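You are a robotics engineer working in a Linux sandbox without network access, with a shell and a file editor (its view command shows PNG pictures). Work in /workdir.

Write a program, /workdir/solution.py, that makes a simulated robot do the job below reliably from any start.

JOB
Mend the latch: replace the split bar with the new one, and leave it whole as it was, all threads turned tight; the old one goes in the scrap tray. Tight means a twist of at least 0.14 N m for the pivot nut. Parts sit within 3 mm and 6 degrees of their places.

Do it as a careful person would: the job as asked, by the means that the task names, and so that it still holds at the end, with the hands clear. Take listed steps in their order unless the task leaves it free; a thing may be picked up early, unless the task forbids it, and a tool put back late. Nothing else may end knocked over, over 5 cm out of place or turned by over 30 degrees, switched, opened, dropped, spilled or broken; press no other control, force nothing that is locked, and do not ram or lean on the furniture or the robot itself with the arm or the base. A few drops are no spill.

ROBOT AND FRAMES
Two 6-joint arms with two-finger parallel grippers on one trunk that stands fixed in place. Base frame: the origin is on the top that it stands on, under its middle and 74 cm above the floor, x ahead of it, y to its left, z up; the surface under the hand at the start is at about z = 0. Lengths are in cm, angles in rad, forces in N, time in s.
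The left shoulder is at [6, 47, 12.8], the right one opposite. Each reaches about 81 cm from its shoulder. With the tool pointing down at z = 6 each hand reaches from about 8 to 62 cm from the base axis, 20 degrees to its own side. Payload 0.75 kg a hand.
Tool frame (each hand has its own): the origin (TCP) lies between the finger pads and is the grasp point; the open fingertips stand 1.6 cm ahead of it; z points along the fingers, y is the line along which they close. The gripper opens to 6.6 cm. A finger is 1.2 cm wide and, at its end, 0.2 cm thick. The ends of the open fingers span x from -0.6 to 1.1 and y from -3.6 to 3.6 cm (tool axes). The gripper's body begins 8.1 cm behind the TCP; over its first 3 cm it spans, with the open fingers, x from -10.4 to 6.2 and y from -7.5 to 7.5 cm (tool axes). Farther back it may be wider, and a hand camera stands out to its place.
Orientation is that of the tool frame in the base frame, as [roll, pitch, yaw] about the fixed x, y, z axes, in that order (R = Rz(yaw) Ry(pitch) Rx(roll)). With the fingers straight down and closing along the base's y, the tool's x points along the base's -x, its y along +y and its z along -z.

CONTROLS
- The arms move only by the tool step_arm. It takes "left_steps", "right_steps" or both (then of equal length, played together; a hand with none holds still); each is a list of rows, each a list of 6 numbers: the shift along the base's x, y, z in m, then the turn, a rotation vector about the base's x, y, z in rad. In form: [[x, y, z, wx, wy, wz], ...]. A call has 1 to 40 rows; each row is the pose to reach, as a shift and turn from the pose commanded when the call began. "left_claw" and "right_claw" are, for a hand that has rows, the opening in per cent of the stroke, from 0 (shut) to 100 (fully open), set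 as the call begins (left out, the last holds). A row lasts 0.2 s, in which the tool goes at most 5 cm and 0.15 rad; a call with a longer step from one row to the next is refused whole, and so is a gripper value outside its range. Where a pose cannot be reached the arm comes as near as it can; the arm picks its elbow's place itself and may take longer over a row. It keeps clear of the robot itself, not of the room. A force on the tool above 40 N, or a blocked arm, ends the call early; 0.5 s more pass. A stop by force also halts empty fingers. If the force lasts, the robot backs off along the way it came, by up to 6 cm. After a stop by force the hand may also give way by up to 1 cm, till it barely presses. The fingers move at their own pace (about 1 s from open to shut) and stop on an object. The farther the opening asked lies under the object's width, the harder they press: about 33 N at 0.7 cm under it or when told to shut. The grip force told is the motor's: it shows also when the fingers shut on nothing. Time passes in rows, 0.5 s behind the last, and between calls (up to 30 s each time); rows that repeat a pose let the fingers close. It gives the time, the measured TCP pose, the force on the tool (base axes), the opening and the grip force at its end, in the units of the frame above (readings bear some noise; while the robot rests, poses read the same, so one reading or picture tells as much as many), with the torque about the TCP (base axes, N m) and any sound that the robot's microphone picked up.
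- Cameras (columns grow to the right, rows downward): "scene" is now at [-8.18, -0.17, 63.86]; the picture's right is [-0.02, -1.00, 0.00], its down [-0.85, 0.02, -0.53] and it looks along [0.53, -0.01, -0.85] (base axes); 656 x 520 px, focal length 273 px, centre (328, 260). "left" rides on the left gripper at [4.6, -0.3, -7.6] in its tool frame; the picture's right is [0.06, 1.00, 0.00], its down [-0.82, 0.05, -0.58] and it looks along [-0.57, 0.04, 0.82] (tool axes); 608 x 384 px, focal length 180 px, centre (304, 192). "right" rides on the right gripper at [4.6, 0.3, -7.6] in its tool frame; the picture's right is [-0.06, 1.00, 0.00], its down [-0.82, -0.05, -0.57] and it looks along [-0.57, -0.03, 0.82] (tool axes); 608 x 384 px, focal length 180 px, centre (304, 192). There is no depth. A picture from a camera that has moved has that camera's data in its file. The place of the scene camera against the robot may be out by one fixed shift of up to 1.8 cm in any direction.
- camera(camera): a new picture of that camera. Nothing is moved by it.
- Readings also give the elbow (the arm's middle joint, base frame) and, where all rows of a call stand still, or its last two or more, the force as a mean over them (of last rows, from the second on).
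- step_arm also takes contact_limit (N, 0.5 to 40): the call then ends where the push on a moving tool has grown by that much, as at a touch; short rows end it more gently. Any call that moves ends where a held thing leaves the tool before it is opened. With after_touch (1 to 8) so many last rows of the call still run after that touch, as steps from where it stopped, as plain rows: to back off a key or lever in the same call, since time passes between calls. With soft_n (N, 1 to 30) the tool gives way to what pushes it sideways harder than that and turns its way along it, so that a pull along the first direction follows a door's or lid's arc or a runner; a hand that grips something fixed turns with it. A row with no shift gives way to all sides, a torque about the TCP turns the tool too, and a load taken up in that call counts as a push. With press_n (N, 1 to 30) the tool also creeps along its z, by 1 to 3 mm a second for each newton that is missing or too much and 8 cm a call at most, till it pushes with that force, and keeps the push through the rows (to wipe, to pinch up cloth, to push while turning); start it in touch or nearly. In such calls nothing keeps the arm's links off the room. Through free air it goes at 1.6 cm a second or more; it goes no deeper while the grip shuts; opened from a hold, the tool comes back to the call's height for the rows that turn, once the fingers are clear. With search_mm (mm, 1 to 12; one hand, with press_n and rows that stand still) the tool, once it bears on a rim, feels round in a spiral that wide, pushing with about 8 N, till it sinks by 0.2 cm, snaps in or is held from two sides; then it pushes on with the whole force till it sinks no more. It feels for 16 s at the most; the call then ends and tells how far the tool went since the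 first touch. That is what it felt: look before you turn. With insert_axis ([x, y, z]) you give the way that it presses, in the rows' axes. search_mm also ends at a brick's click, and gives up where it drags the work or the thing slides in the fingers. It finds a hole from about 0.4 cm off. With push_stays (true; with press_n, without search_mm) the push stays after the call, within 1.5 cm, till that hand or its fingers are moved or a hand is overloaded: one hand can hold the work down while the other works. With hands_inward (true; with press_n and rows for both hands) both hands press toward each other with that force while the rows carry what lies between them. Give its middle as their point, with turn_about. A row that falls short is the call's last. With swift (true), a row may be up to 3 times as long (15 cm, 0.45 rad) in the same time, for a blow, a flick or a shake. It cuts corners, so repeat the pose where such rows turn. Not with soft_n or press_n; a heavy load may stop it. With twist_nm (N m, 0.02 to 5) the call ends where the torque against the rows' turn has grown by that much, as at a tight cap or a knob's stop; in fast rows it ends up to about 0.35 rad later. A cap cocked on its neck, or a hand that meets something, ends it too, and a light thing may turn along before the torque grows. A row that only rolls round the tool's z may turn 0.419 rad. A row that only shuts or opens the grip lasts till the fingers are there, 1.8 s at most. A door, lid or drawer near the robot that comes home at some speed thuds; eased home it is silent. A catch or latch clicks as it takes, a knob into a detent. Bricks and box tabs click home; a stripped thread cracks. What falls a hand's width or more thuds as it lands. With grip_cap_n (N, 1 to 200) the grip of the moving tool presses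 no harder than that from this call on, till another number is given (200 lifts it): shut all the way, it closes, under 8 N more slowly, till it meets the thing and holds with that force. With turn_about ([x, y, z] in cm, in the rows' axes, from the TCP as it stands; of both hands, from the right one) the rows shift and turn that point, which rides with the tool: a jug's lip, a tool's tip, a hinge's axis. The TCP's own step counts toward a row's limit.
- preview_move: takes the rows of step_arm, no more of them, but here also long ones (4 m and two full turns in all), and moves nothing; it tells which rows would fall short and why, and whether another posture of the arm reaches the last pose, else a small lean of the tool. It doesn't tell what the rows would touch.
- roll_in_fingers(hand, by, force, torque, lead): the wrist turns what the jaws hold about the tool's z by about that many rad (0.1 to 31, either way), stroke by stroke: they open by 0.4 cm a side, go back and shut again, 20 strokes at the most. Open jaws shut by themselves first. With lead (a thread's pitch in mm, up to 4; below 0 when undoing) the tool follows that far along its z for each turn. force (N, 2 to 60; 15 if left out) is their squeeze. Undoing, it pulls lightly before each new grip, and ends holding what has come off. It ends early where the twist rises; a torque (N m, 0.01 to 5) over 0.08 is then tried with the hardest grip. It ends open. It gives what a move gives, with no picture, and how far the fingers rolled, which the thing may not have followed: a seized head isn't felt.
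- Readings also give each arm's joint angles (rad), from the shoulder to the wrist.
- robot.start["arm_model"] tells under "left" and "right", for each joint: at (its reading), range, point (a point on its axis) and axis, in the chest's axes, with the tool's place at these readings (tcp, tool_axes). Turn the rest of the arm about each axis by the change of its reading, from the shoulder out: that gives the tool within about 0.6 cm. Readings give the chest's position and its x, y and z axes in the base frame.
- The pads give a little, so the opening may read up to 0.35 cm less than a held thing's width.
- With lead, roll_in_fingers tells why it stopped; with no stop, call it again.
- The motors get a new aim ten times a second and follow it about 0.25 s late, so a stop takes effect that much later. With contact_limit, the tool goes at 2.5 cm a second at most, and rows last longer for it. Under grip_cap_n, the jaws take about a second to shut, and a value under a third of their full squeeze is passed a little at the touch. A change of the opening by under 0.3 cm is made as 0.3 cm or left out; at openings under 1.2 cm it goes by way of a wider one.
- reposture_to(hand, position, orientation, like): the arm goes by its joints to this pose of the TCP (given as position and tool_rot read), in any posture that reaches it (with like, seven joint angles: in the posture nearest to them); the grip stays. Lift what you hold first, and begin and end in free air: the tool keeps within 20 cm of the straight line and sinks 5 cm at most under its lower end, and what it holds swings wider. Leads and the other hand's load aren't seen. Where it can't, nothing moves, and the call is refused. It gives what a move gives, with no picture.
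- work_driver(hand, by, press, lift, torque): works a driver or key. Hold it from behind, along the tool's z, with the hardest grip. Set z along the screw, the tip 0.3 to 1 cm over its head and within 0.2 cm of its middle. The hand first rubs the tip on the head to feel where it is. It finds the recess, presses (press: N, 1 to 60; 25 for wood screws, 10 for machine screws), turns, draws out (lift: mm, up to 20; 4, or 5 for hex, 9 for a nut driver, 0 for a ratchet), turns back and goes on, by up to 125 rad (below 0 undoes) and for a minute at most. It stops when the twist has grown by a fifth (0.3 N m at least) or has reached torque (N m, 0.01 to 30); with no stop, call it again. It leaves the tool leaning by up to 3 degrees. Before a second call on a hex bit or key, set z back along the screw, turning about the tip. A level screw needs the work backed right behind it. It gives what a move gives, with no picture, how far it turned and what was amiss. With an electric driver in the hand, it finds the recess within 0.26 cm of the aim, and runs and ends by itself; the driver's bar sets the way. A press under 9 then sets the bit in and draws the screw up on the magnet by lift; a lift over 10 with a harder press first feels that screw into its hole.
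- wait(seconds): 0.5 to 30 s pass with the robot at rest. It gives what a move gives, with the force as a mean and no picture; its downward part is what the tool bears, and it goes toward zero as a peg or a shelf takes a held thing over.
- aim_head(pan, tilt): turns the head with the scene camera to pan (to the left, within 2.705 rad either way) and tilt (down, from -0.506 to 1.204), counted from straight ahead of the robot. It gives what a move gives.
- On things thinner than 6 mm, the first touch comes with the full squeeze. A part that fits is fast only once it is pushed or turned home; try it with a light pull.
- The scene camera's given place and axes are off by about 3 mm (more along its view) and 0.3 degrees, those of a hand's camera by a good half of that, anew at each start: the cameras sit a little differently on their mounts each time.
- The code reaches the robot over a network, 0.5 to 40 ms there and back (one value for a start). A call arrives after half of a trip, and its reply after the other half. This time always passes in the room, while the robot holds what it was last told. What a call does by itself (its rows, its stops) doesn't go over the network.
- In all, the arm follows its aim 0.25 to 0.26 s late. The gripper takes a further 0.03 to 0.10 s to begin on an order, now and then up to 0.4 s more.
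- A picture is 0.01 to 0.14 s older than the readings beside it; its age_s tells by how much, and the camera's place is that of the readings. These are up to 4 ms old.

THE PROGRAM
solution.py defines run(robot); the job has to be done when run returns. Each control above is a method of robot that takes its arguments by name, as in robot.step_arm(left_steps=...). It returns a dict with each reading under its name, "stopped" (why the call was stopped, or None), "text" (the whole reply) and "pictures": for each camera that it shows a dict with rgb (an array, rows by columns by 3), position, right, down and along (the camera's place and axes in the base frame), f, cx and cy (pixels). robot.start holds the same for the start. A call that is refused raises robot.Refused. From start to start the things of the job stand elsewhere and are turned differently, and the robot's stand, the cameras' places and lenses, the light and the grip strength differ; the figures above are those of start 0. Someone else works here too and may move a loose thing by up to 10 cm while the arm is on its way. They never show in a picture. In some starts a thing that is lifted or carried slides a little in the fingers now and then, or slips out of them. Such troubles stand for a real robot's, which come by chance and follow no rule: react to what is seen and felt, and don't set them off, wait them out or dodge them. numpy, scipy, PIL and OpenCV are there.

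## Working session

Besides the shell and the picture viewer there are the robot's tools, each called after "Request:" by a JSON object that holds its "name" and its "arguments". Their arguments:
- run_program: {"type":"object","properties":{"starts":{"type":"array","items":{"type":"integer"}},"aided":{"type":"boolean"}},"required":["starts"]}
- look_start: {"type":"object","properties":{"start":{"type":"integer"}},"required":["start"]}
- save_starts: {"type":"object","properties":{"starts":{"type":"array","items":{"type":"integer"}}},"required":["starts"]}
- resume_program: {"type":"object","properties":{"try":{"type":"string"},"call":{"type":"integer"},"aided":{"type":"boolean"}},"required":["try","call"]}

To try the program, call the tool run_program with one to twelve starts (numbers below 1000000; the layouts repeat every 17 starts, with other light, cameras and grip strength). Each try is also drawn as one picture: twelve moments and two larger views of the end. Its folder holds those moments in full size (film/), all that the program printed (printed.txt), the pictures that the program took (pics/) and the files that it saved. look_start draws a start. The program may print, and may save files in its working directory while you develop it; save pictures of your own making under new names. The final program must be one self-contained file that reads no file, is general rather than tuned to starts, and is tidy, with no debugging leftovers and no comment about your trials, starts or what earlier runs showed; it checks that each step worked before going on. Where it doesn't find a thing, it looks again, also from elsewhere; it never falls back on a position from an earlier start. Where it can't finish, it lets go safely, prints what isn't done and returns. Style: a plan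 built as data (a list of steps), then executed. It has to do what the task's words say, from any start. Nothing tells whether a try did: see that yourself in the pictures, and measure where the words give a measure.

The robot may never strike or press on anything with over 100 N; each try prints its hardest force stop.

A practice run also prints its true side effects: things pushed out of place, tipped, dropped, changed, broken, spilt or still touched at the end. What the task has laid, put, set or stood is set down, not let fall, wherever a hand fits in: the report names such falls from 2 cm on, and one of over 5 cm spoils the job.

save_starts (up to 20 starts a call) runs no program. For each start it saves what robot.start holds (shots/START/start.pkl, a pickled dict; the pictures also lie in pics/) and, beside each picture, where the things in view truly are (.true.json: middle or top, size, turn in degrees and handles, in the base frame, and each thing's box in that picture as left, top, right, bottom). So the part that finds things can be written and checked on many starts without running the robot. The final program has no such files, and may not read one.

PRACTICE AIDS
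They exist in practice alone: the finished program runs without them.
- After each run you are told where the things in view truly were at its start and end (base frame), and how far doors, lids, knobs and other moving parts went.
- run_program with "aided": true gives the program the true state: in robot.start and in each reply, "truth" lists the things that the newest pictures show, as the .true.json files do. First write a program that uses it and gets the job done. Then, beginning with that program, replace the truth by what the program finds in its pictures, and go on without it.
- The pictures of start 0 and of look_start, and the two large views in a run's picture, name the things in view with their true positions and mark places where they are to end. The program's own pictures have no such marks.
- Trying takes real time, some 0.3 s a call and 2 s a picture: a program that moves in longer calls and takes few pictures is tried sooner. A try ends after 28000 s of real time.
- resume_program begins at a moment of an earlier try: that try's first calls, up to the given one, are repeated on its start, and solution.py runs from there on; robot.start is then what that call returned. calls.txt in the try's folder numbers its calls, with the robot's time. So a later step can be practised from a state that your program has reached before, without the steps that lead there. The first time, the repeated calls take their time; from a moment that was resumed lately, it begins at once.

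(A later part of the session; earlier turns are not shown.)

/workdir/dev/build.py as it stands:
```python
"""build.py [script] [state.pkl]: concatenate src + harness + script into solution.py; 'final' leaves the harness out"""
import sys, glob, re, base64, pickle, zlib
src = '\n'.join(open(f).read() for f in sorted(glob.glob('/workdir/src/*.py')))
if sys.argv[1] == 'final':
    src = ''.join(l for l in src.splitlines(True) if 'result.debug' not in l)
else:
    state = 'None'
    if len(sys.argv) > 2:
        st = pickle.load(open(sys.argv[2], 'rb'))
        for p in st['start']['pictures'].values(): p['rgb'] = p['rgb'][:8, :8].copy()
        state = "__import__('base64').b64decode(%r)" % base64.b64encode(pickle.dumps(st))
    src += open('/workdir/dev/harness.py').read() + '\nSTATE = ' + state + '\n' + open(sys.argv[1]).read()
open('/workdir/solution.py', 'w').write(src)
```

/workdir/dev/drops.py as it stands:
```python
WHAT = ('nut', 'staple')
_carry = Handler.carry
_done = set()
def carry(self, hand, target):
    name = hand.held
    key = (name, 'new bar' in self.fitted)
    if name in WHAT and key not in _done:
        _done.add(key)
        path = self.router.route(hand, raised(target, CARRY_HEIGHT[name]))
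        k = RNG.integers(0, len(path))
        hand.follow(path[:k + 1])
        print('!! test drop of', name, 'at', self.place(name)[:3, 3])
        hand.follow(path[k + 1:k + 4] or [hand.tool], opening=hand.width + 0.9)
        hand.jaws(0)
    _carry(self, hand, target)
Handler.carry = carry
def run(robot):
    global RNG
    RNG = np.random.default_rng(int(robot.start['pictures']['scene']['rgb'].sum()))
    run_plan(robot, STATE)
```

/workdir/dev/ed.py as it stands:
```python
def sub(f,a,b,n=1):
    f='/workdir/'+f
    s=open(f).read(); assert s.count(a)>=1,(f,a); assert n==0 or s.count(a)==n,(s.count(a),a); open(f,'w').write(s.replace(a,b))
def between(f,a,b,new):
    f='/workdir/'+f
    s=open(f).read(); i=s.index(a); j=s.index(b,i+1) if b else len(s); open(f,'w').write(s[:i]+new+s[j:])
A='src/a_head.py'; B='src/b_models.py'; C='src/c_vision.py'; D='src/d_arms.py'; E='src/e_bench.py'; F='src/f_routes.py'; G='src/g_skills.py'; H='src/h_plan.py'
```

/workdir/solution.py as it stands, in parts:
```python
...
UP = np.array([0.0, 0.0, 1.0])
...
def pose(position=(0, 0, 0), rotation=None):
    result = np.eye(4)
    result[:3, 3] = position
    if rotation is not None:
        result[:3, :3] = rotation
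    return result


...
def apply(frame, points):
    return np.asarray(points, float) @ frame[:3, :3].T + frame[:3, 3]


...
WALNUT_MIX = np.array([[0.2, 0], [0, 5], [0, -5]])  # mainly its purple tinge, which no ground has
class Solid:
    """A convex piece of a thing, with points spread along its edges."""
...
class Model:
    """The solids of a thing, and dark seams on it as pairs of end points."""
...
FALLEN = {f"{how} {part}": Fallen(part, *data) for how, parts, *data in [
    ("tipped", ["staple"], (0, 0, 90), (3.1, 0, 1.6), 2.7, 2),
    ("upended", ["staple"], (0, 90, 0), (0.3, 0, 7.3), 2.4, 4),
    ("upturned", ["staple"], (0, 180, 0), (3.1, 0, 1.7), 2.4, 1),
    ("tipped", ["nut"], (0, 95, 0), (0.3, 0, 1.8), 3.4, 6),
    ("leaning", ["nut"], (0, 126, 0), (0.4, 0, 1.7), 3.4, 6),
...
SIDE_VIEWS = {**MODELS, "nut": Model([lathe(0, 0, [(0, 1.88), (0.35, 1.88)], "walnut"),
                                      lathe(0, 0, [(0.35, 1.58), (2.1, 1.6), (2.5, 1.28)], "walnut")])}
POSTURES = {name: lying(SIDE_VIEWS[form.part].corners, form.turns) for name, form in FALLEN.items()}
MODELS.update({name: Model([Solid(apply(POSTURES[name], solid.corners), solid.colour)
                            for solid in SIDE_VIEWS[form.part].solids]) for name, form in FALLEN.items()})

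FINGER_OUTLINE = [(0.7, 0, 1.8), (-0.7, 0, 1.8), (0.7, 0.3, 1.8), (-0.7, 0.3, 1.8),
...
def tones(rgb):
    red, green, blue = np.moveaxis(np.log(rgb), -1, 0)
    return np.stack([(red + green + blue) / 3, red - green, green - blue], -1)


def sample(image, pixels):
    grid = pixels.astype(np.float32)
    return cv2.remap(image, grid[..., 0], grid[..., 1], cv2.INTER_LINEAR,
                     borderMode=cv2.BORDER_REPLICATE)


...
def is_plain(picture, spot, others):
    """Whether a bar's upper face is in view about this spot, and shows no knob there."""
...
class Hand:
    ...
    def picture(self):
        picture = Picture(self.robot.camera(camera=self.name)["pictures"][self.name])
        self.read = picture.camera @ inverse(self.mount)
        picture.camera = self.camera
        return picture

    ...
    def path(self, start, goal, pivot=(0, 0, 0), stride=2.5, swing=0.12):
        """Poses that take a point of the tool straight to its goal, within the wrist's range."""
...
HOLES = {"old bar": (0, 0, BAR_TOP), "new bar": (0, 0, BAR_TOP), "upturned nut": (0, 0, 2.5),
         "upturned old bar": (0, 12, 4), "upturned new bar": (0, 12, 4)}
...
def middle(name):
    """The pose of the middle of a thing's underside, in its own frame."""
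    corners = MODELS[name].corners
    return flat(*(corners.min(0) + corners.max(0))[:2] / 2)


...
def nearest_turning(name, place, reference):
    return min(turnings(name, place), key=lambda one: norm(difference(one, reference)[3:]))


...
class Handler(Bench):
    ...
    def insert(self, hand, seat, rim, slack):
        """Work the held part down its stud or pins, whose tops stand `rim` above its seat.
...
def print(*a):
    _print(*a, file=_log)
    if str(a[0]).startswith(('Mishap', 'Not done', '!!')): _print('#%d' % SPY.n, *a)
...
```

Request:
{"name": "run_program", "arguments": {"starts": [6,11,14,15,19], "aided": true}}

```text
start 6: the program ran to its end; ended at 984 s after 410 calls; force stops 0; side effects: none; picture: runs/041_start6/film.png
truly, at the start (base frame, cm): new bar middle [12.5, -20.9, 2.0], turned -33.0 degrees; latch staple middle [38.3, -18.0, 3.6], turned -90.0 degrees; latch keeper middle [34.9, -26.6, 3.6], turned -90.0 degrees; pivot nut middle [37.7, -2.0, 4.9], turned -90.0 degrees; split bar middle [37.7, -14.0, 4.2], turned -90.0 degrees; latch scrap top [36.7, -42.0, 0.4], turned -90.0 degrees; scrap tray middle [36.7, -42.0, 1.5], turned -90.0 degrees; drum clamp plate middle [24.4, 54.8, 2.2], turned -90.0 degrees; setting plate middle [24.4, 60.0, 2.1], turned -90.0 degrees; shoe spring middle [26.3, 32.9, 1.4], turned -90.0 degrees; shoe spring middle [22.5, 32.9, 1.4], turned -90.0 degrees; front shoe middle [24.4, 27.1, 2.5], turned -90.0 degrees
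truly, at the end (base frame, cm): new bar middle [37.7, -13.9, 4.2], turned -90.0 degrees; latch staple middle [38.3, -18.0, 3.6], turned -90.0 degrees; latch keeper middle [34.9, -26.6, 3.6], turned -90.0 degrees; pivot nut middle [37.7, -2.0, 4.9], turned -20.0 degrees; split bar middle [37.5, -43.9, 2.4], turned -4.0 degrees; latch scrap top [36.7, -42.0, 0.4], turned -90.0 degrees; front shoe middle [24.4, 27.1, 2.5], turned -90.0 degrees; shoe spring middle [22.5, 32.9, 1.4], turned -90.0 degrees; shoe spring middle [26.3, 32.9, 1.4], turned -90.0 degrees; scrap tray middle [36.7, -42.0, 1.5], turned -90.0 degrees; drum clamp plate middle [24.4, 54.8, 2.2], turned -90.0 degrees; setting plate middle [24.4, 60.0, 2.1], turned -90.0 degrees
#122 !! test drop of old bar at [ 34. -37.   9.]
#124 Mishap: the old bar slipped out of the right hand
#140 !! test drop of old bar at [ 28. -22.   8.]
#142 Mishap: the old bar slipped out of the right hand
#148 Mishap: what seemed to be the old bar is the upturned old bar
#156 !! old bar went [ 23.1 -21.4   2.6] -> [ 23.4 -21.6  10.2] tilt 167
#158 !! old bar went [ 23.4 -21.6  10.2] -> [ 36.5 -41.8   9.8] tilt 179
#164 !! old bar went [ 36.5 -41.8   9.8] -> [ 37.5 -43.9   2.4] tilt 0
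#175 !! test drop of new bar at [ 36. -14.   7.]
#177 Mishap: the new bar slipped out of the right hand
#191 !! new bar went [ 39.9 -13.3   3.6] -> [ 39.7 -13.2   9.2] tilt 90
#193 !! new bar went [ 39.7 -13.2   9.2] -> [ 16.6 -12.   10.5] tilt 47
#199 !! new bar went [ 16.6 -12.   10.5] -> [ 14.6 -11.9   2. ] tilt 0
#209 !! test drop of new bar at [ 19. -12.   8.]
#211 Mishap: the new bar slipped out of the right hand
ALL DONE [0, 0]

start 11: the program ran to its end; ended at 757 s after 369 calls; force stops 0; side effects: none; picture: runs/041_start11/film.png
truly, at the start (base frame, cm): new bar middle [34.3, 25.3, 2.0], turned 1.0 degrees; latch staple middle [38.3, 2.0, 3.6], turned -90.0 degrees; latch keeper middle [34.9, -6.6, 3.6], turned -90.0 degrees; pivot nut middle [37.7, 18.0, 4.9], turned -90.0 degrees; split bar middle [37.7, 6.0, 4.2], turned -90.0 degrees; latch scrap top [35.2, -15.7, 0.4], turned 93.0 degrees; scrap tray middle [35.2, -15.7, 1.5], turned 93.0 degrees; latch leaflet middle [62.5, 6.9, 13.3], turned -87.0 degrees; front shoe middle [24.4, 47.1, 2.5], turned -90.0 degrees; shoe spring middle [26.3, 52.9, 1.4], turned -90.0 degrees; shoe spring middle [22.5, 52.9, 1.4], turned -90.0 degrees
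truly, at the end (base frame, cm): new bar middle [37.7, 6.0, 4.2], turned -90.0 degrees; latch staple middle [38.3, 2.0, 3.6], turned -90.0 degrees; latch keeper middle [34.9, -6.6, 3.6], turned -90.0 degrees; pivot nut middle [37.7, 18.0, 4.9], turned 100.0 degrees; split bar middle [35.1, -15.6, 1.8], turned -176.0 degrees; latch scrap top [35.2, -15.7, 0.4], turned 93.0 degrees; front shoe middle [24.4, 47.1, 2.5], turned -90.0 degrees; shoe spring middle [22.5, 52.9, 1.4], turned -90.0 degrees; shoe spring middle [26.3, 52.9, 1.4], turned -90.0 degrees; scrap tray middle [35.2, -15.7, 1.5], turned 93.0 degrees
#116 !! test drop of old bar at [28.  5.  8.]
#118 Mishap: the old bar slipped out of the left hand
#133 !! old bar went [22.3  7.2  1.4] -> [22.4  7.2  9.1] tilt 90
#135 !! old bar went [22.4  7.2  9.1] -> [ 34.6 -15.5  10.6] tilt 90
#143 !! old bar went [ 34.6 -15.5  10.6] -> [ 35.1 -15.6   1.8] tilt 90
#154 !! test drop of new bar at [37.  8.  7.]
#156 Mishap: the new bar slipped out of the left hand
#162 Mishap: the left-tipped new bar has moved
#172 !! new bar went [39.3  7.8  3.6] -> [39.4  7.9  9.2] tilt 90
#174 !! new bar went [39.4  7.9  9.2] -> [18.5 11.5 10.4] tilt 46
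#180 !! new bar went [18.5 11.5 10.4] -> [15.5 11.4  2. ] tilt 0
#191 !! test drop of new bar at [18. 11.  7.]
#193 Mishap: the new bar slipped out of the left hand
ALL DONE [0, 0]

start 14: the program ran to its end; ended at 734 s after 382 calls; force stops 0; side effects: none; picture: runs/041_start14/film.png
truly, at the start (base frame, cm): new bar middle [20.4, 3.8, 2.0], turned 69.0 degrees; latch staple middle [38.3, 2.0, 3.6], turned -90.0 degrees; latch keeper middle [35.0, -6.6, 3.6], turned -90.0 degrees; pivot nut middle [37.7, 18.0, 4.9], turned -90.0 degrees; split bar middle [37.7, 6.0, 4.2], turned -90.0 degrees; latch scrap top [36.7, -22.0, 0.4], turned -90.0 degrees; scrap tray middle [36.7, -22.0, 1.5], turned -90.0 degrees; latch leaflet middle [59.1, 6.7, 13.3], turned -94.0 degrees; front shoe middle [24.4, 47.1, 2.5], turned -90.0 degrees
truly, at the end (base frame, cm): new bar middle [37.6, 6.0, 4.2], turned -90.0 degrees; latch staple middle [38.3, 2.0, 3.6], turned -90.0 degrees; latch keeper middle [35.0, -6.6, 3.6], turned -90.0 degrees; pivot nut middle [37.7, 18.0, 4.9], turned 148.0 degrees; split bar middle [36.4, -22.1, 1.8], turned 180.0 degrees; latch scrap top [36.7, -22.0, 0.4], turned -90.0 degrees; front shoe middle [24.4, 47.1, 2.5], turned -90.0 degrees; shoe spring middle [22.5, 52.9, 1.4], turned -90.0 degrees; scrap tray middle [36.7, -22.0, 1.5], turned -90.0 degrees
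#117 !! test drop of old bar at [14.  8.  9.]
#119 Mishap: the old bar slipped out of the left hand
#136 !! test drop of old bar at [ 32. -16.   9.]
#138 Mishap: the old bar slipped out of the right hand
#149 !! old bar went [ 31.5 -12.8   1.4] -> [ 31.2 -12.4   9.1] tilt 91
#151 !! old bar went [ 31.2 -12.4   9.1] -> [ 37.  -21.9  10.1] tilt 90
#157 !! old bar went [ 37.  -21.9  10.1] -> [ 36.4 -22.1   1.8] tilt 90
#171 !! test drop of new bar at [38.  6.  9.]
#173 Mishap: the new bar slipped out of the left hand
#190 !! test drop of new bar at [37.  7.  8.]
#192 Mishap: the new bar slipped out of the left hand
#195 !! staple went [32.2  5.2  3.6] -> [33.1  0.5  3.6] tilt 0
#239 Mishap: the staple has moved
ALL DONE [0, 0]

start 15: the program ran to its end; ended at 818 s after 378 calls; force stops 0; side effects: none; picture: runs/041_start15/film.png
truly, at the start (base frame, cm): new bar middle [18.9, 12.7, 2.0], turned -54.0 degrees; latch staple middle [38.3, 2.0, 3.6], turned -90.0 degrees; latch keeper middle [34.9, -6.6, 3.6], turned -90.0 degrees; pivot nut middle [37.7, 18.0, 4.9], turned -90.0 degrees; split bar middle [37.7, 6.0, 4.2], turned -90.0 degrees; latch scrap top [36.7, -22.0, 0.4], turned -90.0 degrees; scrap tray middle [36.7, -22.0, 1.5], turned -90.0 degrees; latch leaflet middle [57.0, 14.6, 13.3], turned -89.0 degrees; front shoe middle [24.4, 47.1, 2.5], turned -90.0 degrees; shoe spring middle [26.3, 52.9, 1.4], turned -90.0 degrees; shoe spring middle [22.5, 52.9, 1.4], turned -90.0 degrees
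truly, at the end (base frame, cm): new bar middle [37.6, 6.0, 4.2], turned -90.0 degrees; latch staple middle [38.3, 2.0, 3.6], turned -90.0 degrees; latch keeper middle [34.9, -6.6, 3.6], turned -90.0 degrees; pivot nut middle [37.7, 18.0, 4.9], turned 161.0 degrees; split bar middle [36.9, -22.2, 1.8], turned 179.0 degrees; latch scrap top [36.7, -22.0, 0.4], turned -90.0 degrees; front shoe middle [24.4, 47.1, 2.5], turned -90.0 degrees; shoe spring middle [22.5, 52.9, 1.4], turned -90.0 degrees; shoe spring middle [26.3, 52.9, 1.4], turned -90.0 degrees; scrap tray middle [36.7, -22.0, 1.5], turned -90.0 degrees; latch leaflet middle [57.0, 14.6, 13.3], turned -89.0 degrees
#116 !! test drop of old bar at [35.  4.  8.]
#118 Mishap: the old bar slipped out of the left hand
#132 !! old bar went [39.2  5.4  3.6] -> [39.3  5.3  9.5] tilt 91
#134 !! old bar went [39.3  5.3  9.5] -> [17.   1.6 10.6] tilt 88
#140 !! old bar went [17.   1.6 10.6] -> [16.7  1.7  1.4] tilt 90
#143 !! old bar went [16.7  1.7  1.4] -> [15.2  6.7  1.4] tilt 90
#143 Mishap: what seemed to be the right-tipped old bar is the left-tipped old bar
#146 !! old bar went [15.2  6.7  1.4] -> [14.7  8.4  1.4] tilt 90
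#154 !! old bar went [14.7  8.4  1.4] -> [14.9  8.8  9.6] tilt 90
#156 !! old bar went [14.9  8.8  9.6] -> [ 36.9 -21.3  11.2] tilt 90
#163 !! old bar went [ 36.9 -21.3  11.2] -> [ 36.9 -22.2   1.8] tilt 90
#173 !! test drop of new bar at [19. 12.  8.]
#175 Mishap: the new bar slipped out of the left hand
#188 !! test drop of new bar at [37.  6.  7.]
#190 Mishap: the new bar slipped out of the left hand
ALL DONE [0, 0]

start 19: the program ran to its end; ended at 910 s after 401 calls; force stops 0; side effects: none; picture: runs/041_start19/film.png
truly, at the start (base frame, cm): new bar middle [24.6, 13.2, 2.0], turned 88.0 degrees; latch staple middle [38.3, 2.0, 3.6], turned -90.0 degrees; latch keeper middle [35.0, -6.6, 3.6], turned -90.0 degrees; pivot nut middle [37.7, 18.0, 4.9], turned -90.0 degrees; split bar middle [37.7, 6.0, 4.2], turned -90.0 degrees; latch scrap top [36.7, -22.0, 0.4], turned -90.0 degrees; scrap tray middle [36.7, -22.0, 1.5], turned -90.0 degrees; latch leaflet middle [57.9, 17.4, 13.3], turned -92.0 degrees; front shoe middle [24.4, 47.1, 2.5], turned -90.0 degrees; shoe spring middle [26.3, 52.9, 1.4], turned -90.0 degrees; shoe spring middle [22.5, 52.9, 1.4], turned -90.0 degrees
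truly, at the end (base frame, cm): new bar middle [37.7, 6.1, 4.2], turned -90.0 degrees; latch staple middle [38.3, 2.0, 3.6], turned -90.0 degrees; latch keeper middle [35.0, -6.6, 3.6], turned -90.0 degrees; pivot nut middle [37.7, 18.0, 4.9], turned 153.0 degrees; split bar middle [36.8, -21.9, 2.4], turned -179.0 degrees; latch scrap top [36.7, -22.0, 0.4], turned -90.0 degrees; front shoe middle [24.4, 47.1, 2.5], turned -90.0 degrees; shoe spring middle [22.5, 52.9, 1.4], turned -90.0 degrees; shoe spring middle [26.3, 52.9, 1.4], turned -90.0 degrees; scrap tray middle [36.7, -22.0, 1.5], turned -90.0 degrees; latch leaflet middle [57.9, 17.4, 13.3], turned -92.0 degrees
#115 !! test drop of old bar at [39.  6.  8.]
#117 Mishap: the old bar slipped out of the left hand
#133 !! test drop of old bar at [19.  1.  8.]
#135 Mishap: the old bar slipped out of the left hand
#168 !! test drop of new bar at [27. 12.  8.]
#170 Mishap: the new bar slipped out of the left hand
#187 !! new bar went [22.9 12.6  1.4] -> [23.3 12.4  9.2] tilt 101
#189 !! new bar went [23.3 12.4  9.2] -> [14.1 10.9 10.4] tilt 46
#195 !! new bar went [14.1 10.9 10.4] -> [15.4 11.3  2. ] tilt 0
#204 !! test drop of new bar at [17. 11.  8.]
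#206 Mishap: the new bar slipped out of the left hand
ALL DONE [0, 0]
```

```bash
cd /workdir && python3 dev/build.py dev/drops.py
```

```text
(no output)
```

Request:
{"name": "run_program", "arguments": {"starts": [3,5,10,13], "aided": true}}

```text
start 3: the program ran to its end; ended at 799 s after 416 calls; force stops 0; side effects: none; picture: runs/042_start3/film.png
truly, at the start (base frame, cm): new bar middle [16.0, -16.4, 2.0], turned 48.0 degrees; latch staple middle [38.3, -18.0, 3.6], turned -90.0 degrees; latch keeper middle [35.0, -26.6, 3.6], turned -90.0 degrees; pivot nut middle [37.7, -2.0, 4.9], turned -90.0 degrees; split bar middle [37.7, -14.0, 4.2], turned -90.0 degrees; latch scrap top [36.7, -42.0, 0.4], turned -90.0 degrees; drum clamp plate middle [24.4, 54.8, 2.2], turned -90.0 degrees; setting plate middle [24.4, 60.0, 2.1], turned -90.0 degrees; shoe spring middle [26.3, 32.9, 1.4], turned -90.0 degrees; shoe spring middle [22.5, 32.9, 1.4], turned -90.0 degrees; front shoe middle [24.4, 27.1, 2.5], turned -90.0 degrees; scrap tray middle [36.7, -42.0, 1.5], turned -90.0 degrees
truly, at the end (base frame, cm): new bar middle [37.6, -13.9, 4.2], turned -90.0 degrees; latch staple middle [38.3, -18.0, 3.6], turned -90.0 degrees; latch keeper middle [35.0, -26.6, 3.6], turned -90.0 degrees; pivot nut middle [37.7, -2.0, 4.9], turned 45.0 degrees; split bar middle [36.7, -41.6, 2.4], turned 1.0 degrees; latch scrap top [36.7, -42.0, 0.4], turned -90.0 degrees; front shoe middle [24.4, 27.1, 2.5], turned -90.0 degrees; shoe spring middle [22.5, 32.9, 1.4], turned -90.0 degrees; shoe spring middle [26.3, 32.9, 1.4], turned -90.0 degrees; scrap tray middle [36.7, -42.0, 1.5], turned -90.0 degrees; drum clamp plate middle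 [24.4, 54.8, 2.2], turned -90.0 degrees; setting plate middle [24.4, 60.0, 2.1], turned -90.0 degrees
#85 !! test drop of nut at [35.4  -0.16  5.6 ]
#87 Mishap: the nut slipped out of the right hand
#103 !! nut went [33.9  2.2  3.8] -> [33.9  2.1  9.4] tilt 96
#105 !! nut went [33.9  2.1  9.4] -> [22.5  3.4  8.6] tilt 22
#113 !! nut went [22.5  3.4  8.6] -> [22.7  3.   1.3] tilt 0
#142 !! test drop of staple at [ 38.88 -17.58   5.51]
#144 Mishap: the staple slipped out of the right hand
#235 !! test drop of staple at [ 35.21 -17.31   5.58]
#237 Mishap: the staple slipped out of the right hand
#313 !! test drop of nut at [33.6  -1.41  5.89]
#315 Mishap: the nut slipped out of the right hand
ALL DONE [0, 0]

start 5: the program ran to its end; ended at 1195 s after 500 calls; force stops 0; side effects: none; picture: runs/042_start5/film.png
truly, at the start (base frame, cm): new bar middle [17.2, -0.2, 2.0], turned -75.0 degrees; latch staple middle [38.3, 2.0, 3.6], turned -90.0 degrees; latch keeper middle [35.0, -6.6, 3.6], turned -90.0 degrees; pivot nut middle [37.7, 18.0, 4.9], turned -90.0 degrees; split bar middle [37.7, 6.0, 4.2], turned -90.0 degrees; latch scrap top [36.7, -22.0, 0.4], turned -90.0 degrees; scrap tray middle [36.7, -22.0, 1.5], turned -90.0 degrees; latch leaflet middle [58.0, 7.2, 13.3], turned -85.0 degrees; front shoe middle [24.4, 47.1, 2.5], turned -90.0 degrees; shoe spring middle [26.3, 52.9, 1.4], turned -90.0 degrees; shoe spring middle [22.5, 52.9, 1.4], turned -90.0 degrees
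truly, at the end (base frame, cm): new bar middle [37.7, 6.0, 4.2], turned -90.0 degrees; latch staple middle [38.3, 2.0, 3.6], turned 90.0 degrees; latch keeper middle [35.0, -6.6, 3.6], turned -90.0 degrees; pivot nut middle [37.7, 18.0, 4.9], turned 146.0 degrees; split bar middle [36.7, -21.9, 2.4], turned -180.0 degrees; latch scrap top [36.7, -22.0, 0.4], turned -90.0 degrees; front shoe middle [24.4, 47.1, 2.5], turned -90.0 degrees; shoe spring middle [26.3, 52.9, 1.4], turned -90.0 degrees; shoe spring middle [22.5, 52.9, 1.4], turned -90.0 degrees; scrap tray middle [36.7, -22.0, 1.5], turned -90.0 degrees
#81 !! test drop of nut at [36.11 18.33  5.54]
#83 Mishap: the nut slipped out of the left hand
#95 !! nut went [33.6 21.1  3.8] -> [33.7 21.   9.8] tilt 93
#97 !! nut went [33.7 21.   9.8] -> [14.8 19.5 10.7] tilt 95
#103 !! nut went [14.8 19.5 10.7] -> [14.5 19.6  1.6] tilt 93
#103 Mishap: what seemed to be the tipped nut is the leaning nut
#106 Mishap: the leaning nut is not where it was
#117 !! nut went [14.5 19.6  1.6] -> [14.7 19.7  9.8] tilt 96
#119 !! nut went [14.7 19.7  9.8] -> [23.9 12.   7.6] tilt 9
#126 !! nut went [23.9 12.   7.6] -> [23.6 11.8  1.3] tilt 0
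#152 !! test drop of staple at [33.56  3.94  5.61]
#154 Mishap: the staple slipped out of the left hand
#167 !! staple went [32.6  3.2  3.4] -> [32.3  3.3  8.6] tilt 89
#169 !! staple went [32.3  3.3  8.6] -> [20.8 19.9 10.8] tilt 91
#176 !! staple went [20.8 19.9 10.8] -> [20.4 20.   1.2] tilt 90
#184 !! staple went [20.4 20.   1.2] -> [20.6 20.1  9.1] tilt 90
#186 !! staple went [20.6 20.1  9.1] -> [24.3 20.2  7.7] tilt 92
#193 !! staple went [24.3 20.2  7.7] -> [23.8 20.   4.2] tilt 90
#199 !! staple went [23.8 20.   4.2] -> [24.  20.  12.4] tilt 90
#208 !! staple went [24.1 19.5 12.6] -> [23.8 19.8  4.2] tilt 90
#217 !! staple went [23.8 19.8  4.2] -> [23.8 19.9 12.2] tilt 90
#219 !! staple went [23.8 19.9 12.2] -> [15.4 19.9  8.4] tilt 4
#226 !! staple went [15.4 19.9  8.4] -> [15.1 19.7  1.4] tilt 0
#333 !! test drop of staple at [32.58  3.96  6.05]
#335 Mishap: the staple slipped out of the left hand
#402 !! test drop of nut at [33.7  19.75  5.32]
#404 Mishap: the nut slipped out of the left hand
ALL DONE [0, 0]

start 10: the program ran to its end; ended at 1393 s after 557 calls; force stops 0; side effects: none; picture: runs/042_start10/film.png
truly, at the start (base frame, cm): new bar middle [16.6, -9.9, 2.0], turned -56.0 degrees; latch staple middle [38.3, -13.0, 3.6], turned -90.0 degrees; latch keeper middle [35.0, -21.6, 3.6], turned -90.0 degrees; pivot nut middle [37.7, 3.0, 4.9], turned -90.0 degrees; split bar middle [37.7, -9.0, 4.2], turned -90.0 degrees; latch scrap top [36.7, -37.0, 0.4], turned -90.0 degrees; scrap tray middle [36.7, -37.0, 1.5], turned -90.0 degrees; front shoe middle [24.4, 32.1, 2.5], turned -90.0 degrees; latch leaflet middle [61.8, -8.7, 13.3], turned -91.0 degrees; shoe spring middle [26.3, 37.9, 1.4], turned -90.0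 degrees; shoe spring middle [22.5, 37.9, 1.4], turned -90.0 degrees
truly, at the end (base frame, cm): new bar middle [37.7, -9.0, 4.2], turned -90.0 degrees; latch staple middle [38.3, -13.0, 3.6], turned -90.0 degrees; latch keeper middle [35.0, -21.6, 3.6], turned -90.0 degrees; pivot nut middle [37.7, 3.0, 4.9], turned 65.0 degrees; split bar middle [36.6, -36.8, 2.4], turned -179.0 degrees; latch scrap top [36.7, -37.0, 0.4], turned -90.0 degrees; front shoe middle [24.4, 32.1, 2.5], turned -90.0 degrees; shoe spring middle [22.5, 37.9, 1.4], turned -90.0 degrees; shoe spring middle [26.3, 37.9, 1.4], turned -90.0 degrees; scrap tray middle [36.7, -37.0, 1.5], turned -90.0 degrees; drum clamp plate middle [24.4, 59.8, 2.2], turned -90.0 degrees; setting plate middle [24.4, 65.0, 2.1], turned -90.0 degrees
#90 !! test drop of nut at [33.64  4.84  5.61]
#92 Mishap: the nut slipped out of the left hand
#126 !! test drop of staple at [ 29.05 -10.37   5.81]
#128 Mishap: the staple slipped out of the right hand
#134 !! staple went [23.9 -9.7  1.2] -> [23.8 -6.8  1.2] tilt 90
#136 !! staple went [23.8 -6.8  1.2] -> [23.6 -2.2  1.2] tilt 90
#136 Mishap: the tipped staple has moved
#148 !! staple went [23.6 -2.2  1.2] -> [23.6 -2.1  8.8] tilt 90
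#150 Mishap: the tipped staple did not get through
#151 !! staple went [23.6 -2.1  8.8] -> [20.   6.8  8.8] tilt 105
#155 !! staple went [20.3  7.   9.2] -> [23.5 -3.8  9.5] tilt 89
#160 !! staple went [23.5 -3.8  9.5] -> [23.2 -3.6  1.2] tilt 90
#172 !! staple went [23.2 -3.6  1.2] -> [23.1 -3.5  8.6] tilt 91
#174 !! staple went [23.1 -3.5  8.6] -> [23.4  4.1  9.6] tilt 88
#180 !! staple went [23.4  4.1  9.6] -> [23.3  4.7  1.2] tilt 90
#191 !! staple went [23.3  4.7  1.2] -> [22.7  5.1  9.1] tilt 90
#200 !! staple went [23.5  4.4  8.3] -> [23.   4.6  4.2] tilt 90
#206 !! staple went [23.   4.6  4.2] -> [22.9  4.7 11.7] tilt 89
#214 !! staple went [23.2  4.5 12.5] -> [23.2  4.6  4.2] tilt 90
#223 !! staple went [23.2  4.6  4.2] -> [23.   5.  13.3] tilt 91
#225 !! staple went [23.   5.  13.3] -> [23.8 13.6  8.1] tilt 3
#232 !! staple went [23.8 13.6  8.1] -> [23.7 12.4  1.4] tilt 0
#376 !! test drop of staple at [ 36.44 -12.6    5.65]
#378 Mishap: the staple slipped out of the right hand
#450 !! test drop of nut at [33.43  2.48  5.52]
#452 Mishap: the nut slipped out of the left hand
ALL DONE [0, 0]

start 13: the program ran to its end; ended at 1352 s after 541 calls; force stops 0; side effects: none; picture: runs/042_start13/film.png
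truly, at the start (base frame, cm): new bar middle [18.4, 14.3, 2.0], turned 51.0 degrees; latch staple middle [38.3, 2.0, 3.6], turned -90.0 degrees; latch keeper middle [34.9, -6.6, 3.6], turned -90.0 degrees; pivot nut middle [37.7, 18.0, 4.9], turned -90.0 degrees; split bar middle [37.7, 6.0, 4.2], turned -90.0 degrees; latch scrap top [36.7, -22.0, 0.4], turned -90.0 degrees; scrap tray middle [36.7, -22.0, 1.5], turned -90.0 degrees; latch leaflet middle [58.6, 8.1, 13.3], turned -82.0 degrees; front shoe middle [24.4, 47.1, 2.5], turned -90.0 degrees; shoe spring middle [26.3, 52.9, 1.4], turned -90.0 degrees; shoe spring middle [22.5, 52.9, 1.4], turned -90.0 degrees
truly, at the end (base frame, cm): new bar middle [37.6, 6.0, 4.2], turned -90.0 degrees; latch staple middle [38.3, 2.0, 3.6], turned -90.0 degrees; latch keeper middle [34.9, -6.6, 3.6], turned -90.0 degrees; pivot nut middle [37.7, 18.0, 4.9], turned -175.0 degrees; split bar middle [37.0, -22.2, 2.4], turned -180.0 degrees; latch scrap top [36.7, -22.0, 0.4], turned -90.0 degrees; front shoe middle [24.4, 47.1, 2.5], turned -90.0 degrees; shoe spring middle [22.5, 52.9, 1.4], turned -90.0 degrees; scrap tray middle [36.7, -22.0, 1.5], turned -90.0 degrees; drum clamp plate middle [24.4, 74.8, 2.2], turned -90.0 degrees
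#85 !! test drop of nut at [34.87 18.23  5.77]
#87 Mishap: the nut slipped out of the left hand
#118 !! test drop of staple at [33.79  2.81  5.56]
#120 Mishap: the staple slipped out of the left hand
#126 Mishap: the upended staple is not where it was
#138 Mishap: the fingers did not get hold of the staple
#141 !! staple went [33.4  3.6  4. ] -> [31.6  3.4  3.4] tilt 90
#150 !! staple went [31.6  3.4  3.4] -> [31.4  3.5  8.8] tilt 90
#152 !! staple went [31.4  3.5  8.8] -> [23.6  8.7  9.6] tilt 89
#157 !! staple went [23.6  8.7  9.6] -> [23.4  8.9  1.2] tilt 90
#168 !! staple went [23.4  8.9  1.2] -> [23.3  8.8  9. ] tilt 90
#170 !! staple went [23.3  8.8  9. ] -> [20.   5.8  7.1] tilt 83
#175 Mishap: something is in the way of the tipped staple
#179 !! staple went [19.4  6.   6.6] -> [19.1  4.8  8.2] tilt 88
#181 !! staple went [19.1  4.8  8.2] -> [19.9 -2.7  6.7] tilt 86
#185 Mishap: something is in the way of the tipped staple
#189 !! staple went [20.3 -2.4  6.6] -> [21.7 -2.8  8.2] tilt 87
#192 Mishap: the tipped staple does not come free
#206 !! staple went [21.5 -2.3  7.6] -> [19.6 -4.7  1.2] tilt 90
#212 !! staple went [19.6 -4.7  1.2] -> [12.9 -6.3  1.2] tilt 90
#212 Mishap: the tipped staple has moved
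#222 !! staple went [12.9 -6.3  1.2] -> [12.9 -6.2  9. ] tilt 90
#224 !! staple went [12.9 -6.2  9. ] -> [ 14.5 -10.9   9.5] tilt 89
#229 !! staple went [ 14.5 -10.9   9.5] -> [ 14.5 -11.6   1.2] tilt 90
#237 !! staple went [ 14.5 -11.6   1.2] -> [ 14.6 -11.5   8.8] tilt 90
#239 !! staple went [ 14.6 -11.5   8.8] -> [ 21.1 -11.4   7.3] tilt 93
#247 !! staple went [ 21.1 -11.4   7.3] -> [ 21.1 -11.9   4.2] tilt 90
#253 !! staple went [ 21.1 -11.9   4.2] -> [ 21.2 -11.9  12.2] tilt 90
#255 !! staple went [ 21.2 -11.9  12.2] -> [14.7 -7.4 12.2] tilt 90
#260 !! staple went [14.7 -7.4 12.2] -> [14.5 -7.5  4.2] tilt 90
#268 !! staple went [14.5 -7.5  4.2] -> [14.5 -7.5 12.1] tilt 90
#270 !! staple went [14.5 -7.5 12.1] -> [24.2 -3.8  8.1] tilt 3
#277 !! staple went [24.2 -3.8  8.1] -> [24.  -3.7  1.4] tilt 0
#387 !! test drop of staple at [28.96  3.83  5.29]
#389 Mishap: the staple slipped out of the left hand
#451 !! test drop of nut at [32.46 19.68  5.48]
#453 Mishap: the nut slipped out of the left hand
ALL DONE [0, 0]
```

```bash
cd /workdir && mkdir -p dev/src_v42 && cp src/*.py dev/src_v42/ && python3 dev/build.py final && wc -l solution.py && awk 'length>105{print FILENAME": "FNR": "length}' solution.py; grep -nE "debug|result\.change|open\(|pickle|truth|import |print\(" solution.py; python3 - <<'EOF'
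import ast,collections,re
src=open('/workdir/solution.py').read(); tree=ast.parse(src)
defs=[n.name for n in ast.walk(tree) if isinstance(n,(ast.FunctionDef,ast.ClassDef))]
defs+=[t.id for n in tree.body if isinstance(n,ast.Assign) for t in n.targets if isinstance(t,ast.Name)]
print('unused:',[d for d in defs if len(re.findall(r'\b'+d+r'\b',src))<2])
print('triple blank lines:',len(re.findall(r'\n\n\n\n',src)))
EOF
python3 -m pyflakes solution.py 2>&1 | head; grep -nE "#" solution.py | cut -c1-150
```

```text
1832 solution.py
solution.py: 157: 106
solution.py: 209: 106
solution.py: 478: 106
solution.py: 885: 106
solution.py: 1065: 106
solution.py: 1116: 107
8:from collections import namedtuple
10:import cv2
11:import numpy as np
12:from scipy.ndimage import binary_dilation
13:from scipy.spatial import ConvexHull
14:from scipy.spatial.transform import Rotation
842:def footprint(name, place, height=0.6, spacing=1.5):
866:    points = footprint(name, centred, 0, 0.6)
1040:                    or np.median(distances(footprint(name, found.pose), others)) < 0):
1245:            points = footprint(name, place)
1280:        underside, others = footprint(hand.held, hand.hold, 0), self.bench.things(hand.held)
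1620:        points = footprint(bar, inverse(self.places["tray"]) @ self.place(bar), 0)
1762:                print(f"The pivot nut took a twist of {twist:.2f} N m.")
1810:        print("Mishap:", mishap)
1830:            print("Not done:", "; ".join(step[0] for step in PLAN[number:]))
1832:        print("Done:", title)
unused: ['run']
triple blank lines: 2
python3.13: No module named pyflakes
20:# ---------------------------------------------------------------- poses
82:# ---------------------------------------------------------------- models
84:# Colours of level faces against the bench: log brightness, log red/green, log green/blue.
97:WALNUT_MIX = np.array([[0.2, 0], [0, 5], [0, -5]])  # mainly its purple tinge, which no ground has
172:# The board's origin is under the stud and the bars' in their holes; the latch points along -y.
191:# A part that has fallen over counts as a thing of its own; turning its +x side up leads toward upright.
192:# Each has its turns, the place and width at which it is pinched, and how many headings look much alike.
220:# ---------------------------------------------------------------- vision
537:# ---------------------------------------------------------------- arms
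540:PLAY = np.array([0.0045, 0.011, 0.007, 0.0015, 0.002, 0.0045])  # lag of each joint under friction
541:SAG = -0.021  # the tool's pitch lags its command by this much under gravity
546:BEARING = 7.0  # N: an upright force over this is more than the joints' friction
586:        self.pops = 0  # push fits heard to come loose, less those heard to snap home
781:# ---------------------------------------------------------------- the bench and what lies on it
948:    # Checking what is expected in a hand's picture.
1011:    # Searching.
1058:            # A bar looks much alike when it is turned end for end about its knob or its middle.
1138:# ---------------------------------------------------------------- grips and routes
1146:NUT_GRIP = 2.7  # so high the fingertips stay clear of the nut's flange
1147:HOLE_GRIP = 0.5  # held farther from its hole, a bar tilts and jams on the stud
1307:# ---------------------------------------------------------------- handling
1309:SWING = 5.7 * DEG  # here the bar is out from under the keeper, and still short of the staple's pin
1310:SWEEP = 2.75  # the wrist turns the nut from this far on one side to as far on the other
1311:STROKE_RISE = 0.11  # how far the nut travels in one such sweep
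1312:NUT_FREE = 4.4  # the height of the nut's underside where the thread ends
1568:    # After a mishap.
1600:# ---------------------------------------------------------------- the job
1606:AJAR = 2.3 * DEG  # here the bar lies midway between the staple's legs
1607:TIGHT = 0.14  # N m
1608:WRIST_FRICTION = 0.12  # N m
```

```bash
cd /workdir && for n in 157 209 478 885 1065 1116; do sed -n ${n}p solution.py; done; grep -n -B2 -A1 -P '^$' solution.py >/dev/null; python3 - <<'EOF'
import re
src=open('/workdir/solution.py').read()
for m in re.finditer(r'\n\n\n\n',src): print(src[:m.start()].count('\n')+1, repr(src[m.start()-40:m.end()+40]))
EOF
```

```text
    """The pose in which a thing rests in the middle of the origin, turned about z, y and x by degrees."""
                            for solid in SIDE_VIEWS[form.part].solids]) for name, form in FALLEN.items()})
    return np.corrcoef(drawn, tones(sample(picture.smooth, grid[None]))[0] @ WALNUT_MIX[:, 1])[0, 1] - 0.8
    return is_plain(picture, place @ middle(name) @ pose(UP * HOLES[name][2]), others) != (name in FALLEN)
        """The likeliest of a thing's forms in a picture, and its fit; a missed grip counts against it."""
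                self.places[form] = nearest_turning(form, found.pose, found.pose if near is None else near)
78 '    return float(np.linalg.norm(vector))\n\n\n\n# --------------------------------------'
216 ' KNUCKLE_OUTLINE)]) for side in (-1, 1)}\n\n\n\n# --------------------------------------'
```

```bash
cd /workdir && python3 - <<'EOF'
import sys; sys.path.insert(0,'dev')
from ed import *
sub(B,'''"""The pose in which a thing rests in the middle of the origin, turned about z, y and x by degrees."""''','''"""The pose in which a thing rests centred on the origin, turned about z, y and x by degrees."""''')
sub(B,'''MODELS.update({name: Model([Solid(apply(POSTURES[name], solid.corners), solid.colour)
                            for solid in SIDE_VIEWS[form.part].solids]) for name, form in FALLEN.items()})''','''MODELS.update({name: Model([Solid(apply(POSTURES[name], solid.corners), solid.colour)
                            for solid in SIDE_VIEWS[form.part].solids])
               for name, form in FALLEN.items()})''')
sub(C,'''    return np.corrcoef(drawn, tones(sample(picture.smooth, grid[None]))[0] @ WALNUT_MIX[:, 1])[0, 1] - 0.8''','''    seen = tones(sample(picture.smooth, grid[None]))[0] @ WALNUT_MIX[:, 1]
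    return np.corrcoef(drawn, seen)[0, 1] - 0.8''')
sub(E,'''    return is_plain(picture, place @ middle(name) @ pose(UP * HOLES[name][2]), others) != (name in FALLEN)''','''    face = place @ middle(name) @ pose(UP * HOLES[name][2])
    return is_plain(picture, face, others) != (name in FALLEN)''')
sub(E,'''"""The likeliest of a thing's forms in a picture, and its fit; a missed grip counts against it."""''','''"""A thing's likeliest form in a picture, and its fit; a missed grip counts against a form."""''')
sub(E,'''                self.places[form] = nearest_turning(form, found.pose, found.pose if near is None else near)
''','''                reference = found.pose if near is None else near
                self.places[form] = nearest_turning(form, found.pose, reference)
''')
for f in (A,B):
    s=open('/workdir/'+f).read().rstrip('\n')+'\n'; open('/workdir/'+f,'w').write(s)
EOF
python3 dev/build.py final && awk 'length>105{print FILENAME": "FNR": "length}' solution.py; python3 -c "
import re; s=open('solution.py').read(); print(len(re.findall(r'\n\n\n\n',s))); exec(s); print('imports ok')"; cp solution.py dev/final_v43.py; md5sum solution.py
```

```text
0
imports ok
df4f99851821248144ffde9b868db24f  solution.py
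```

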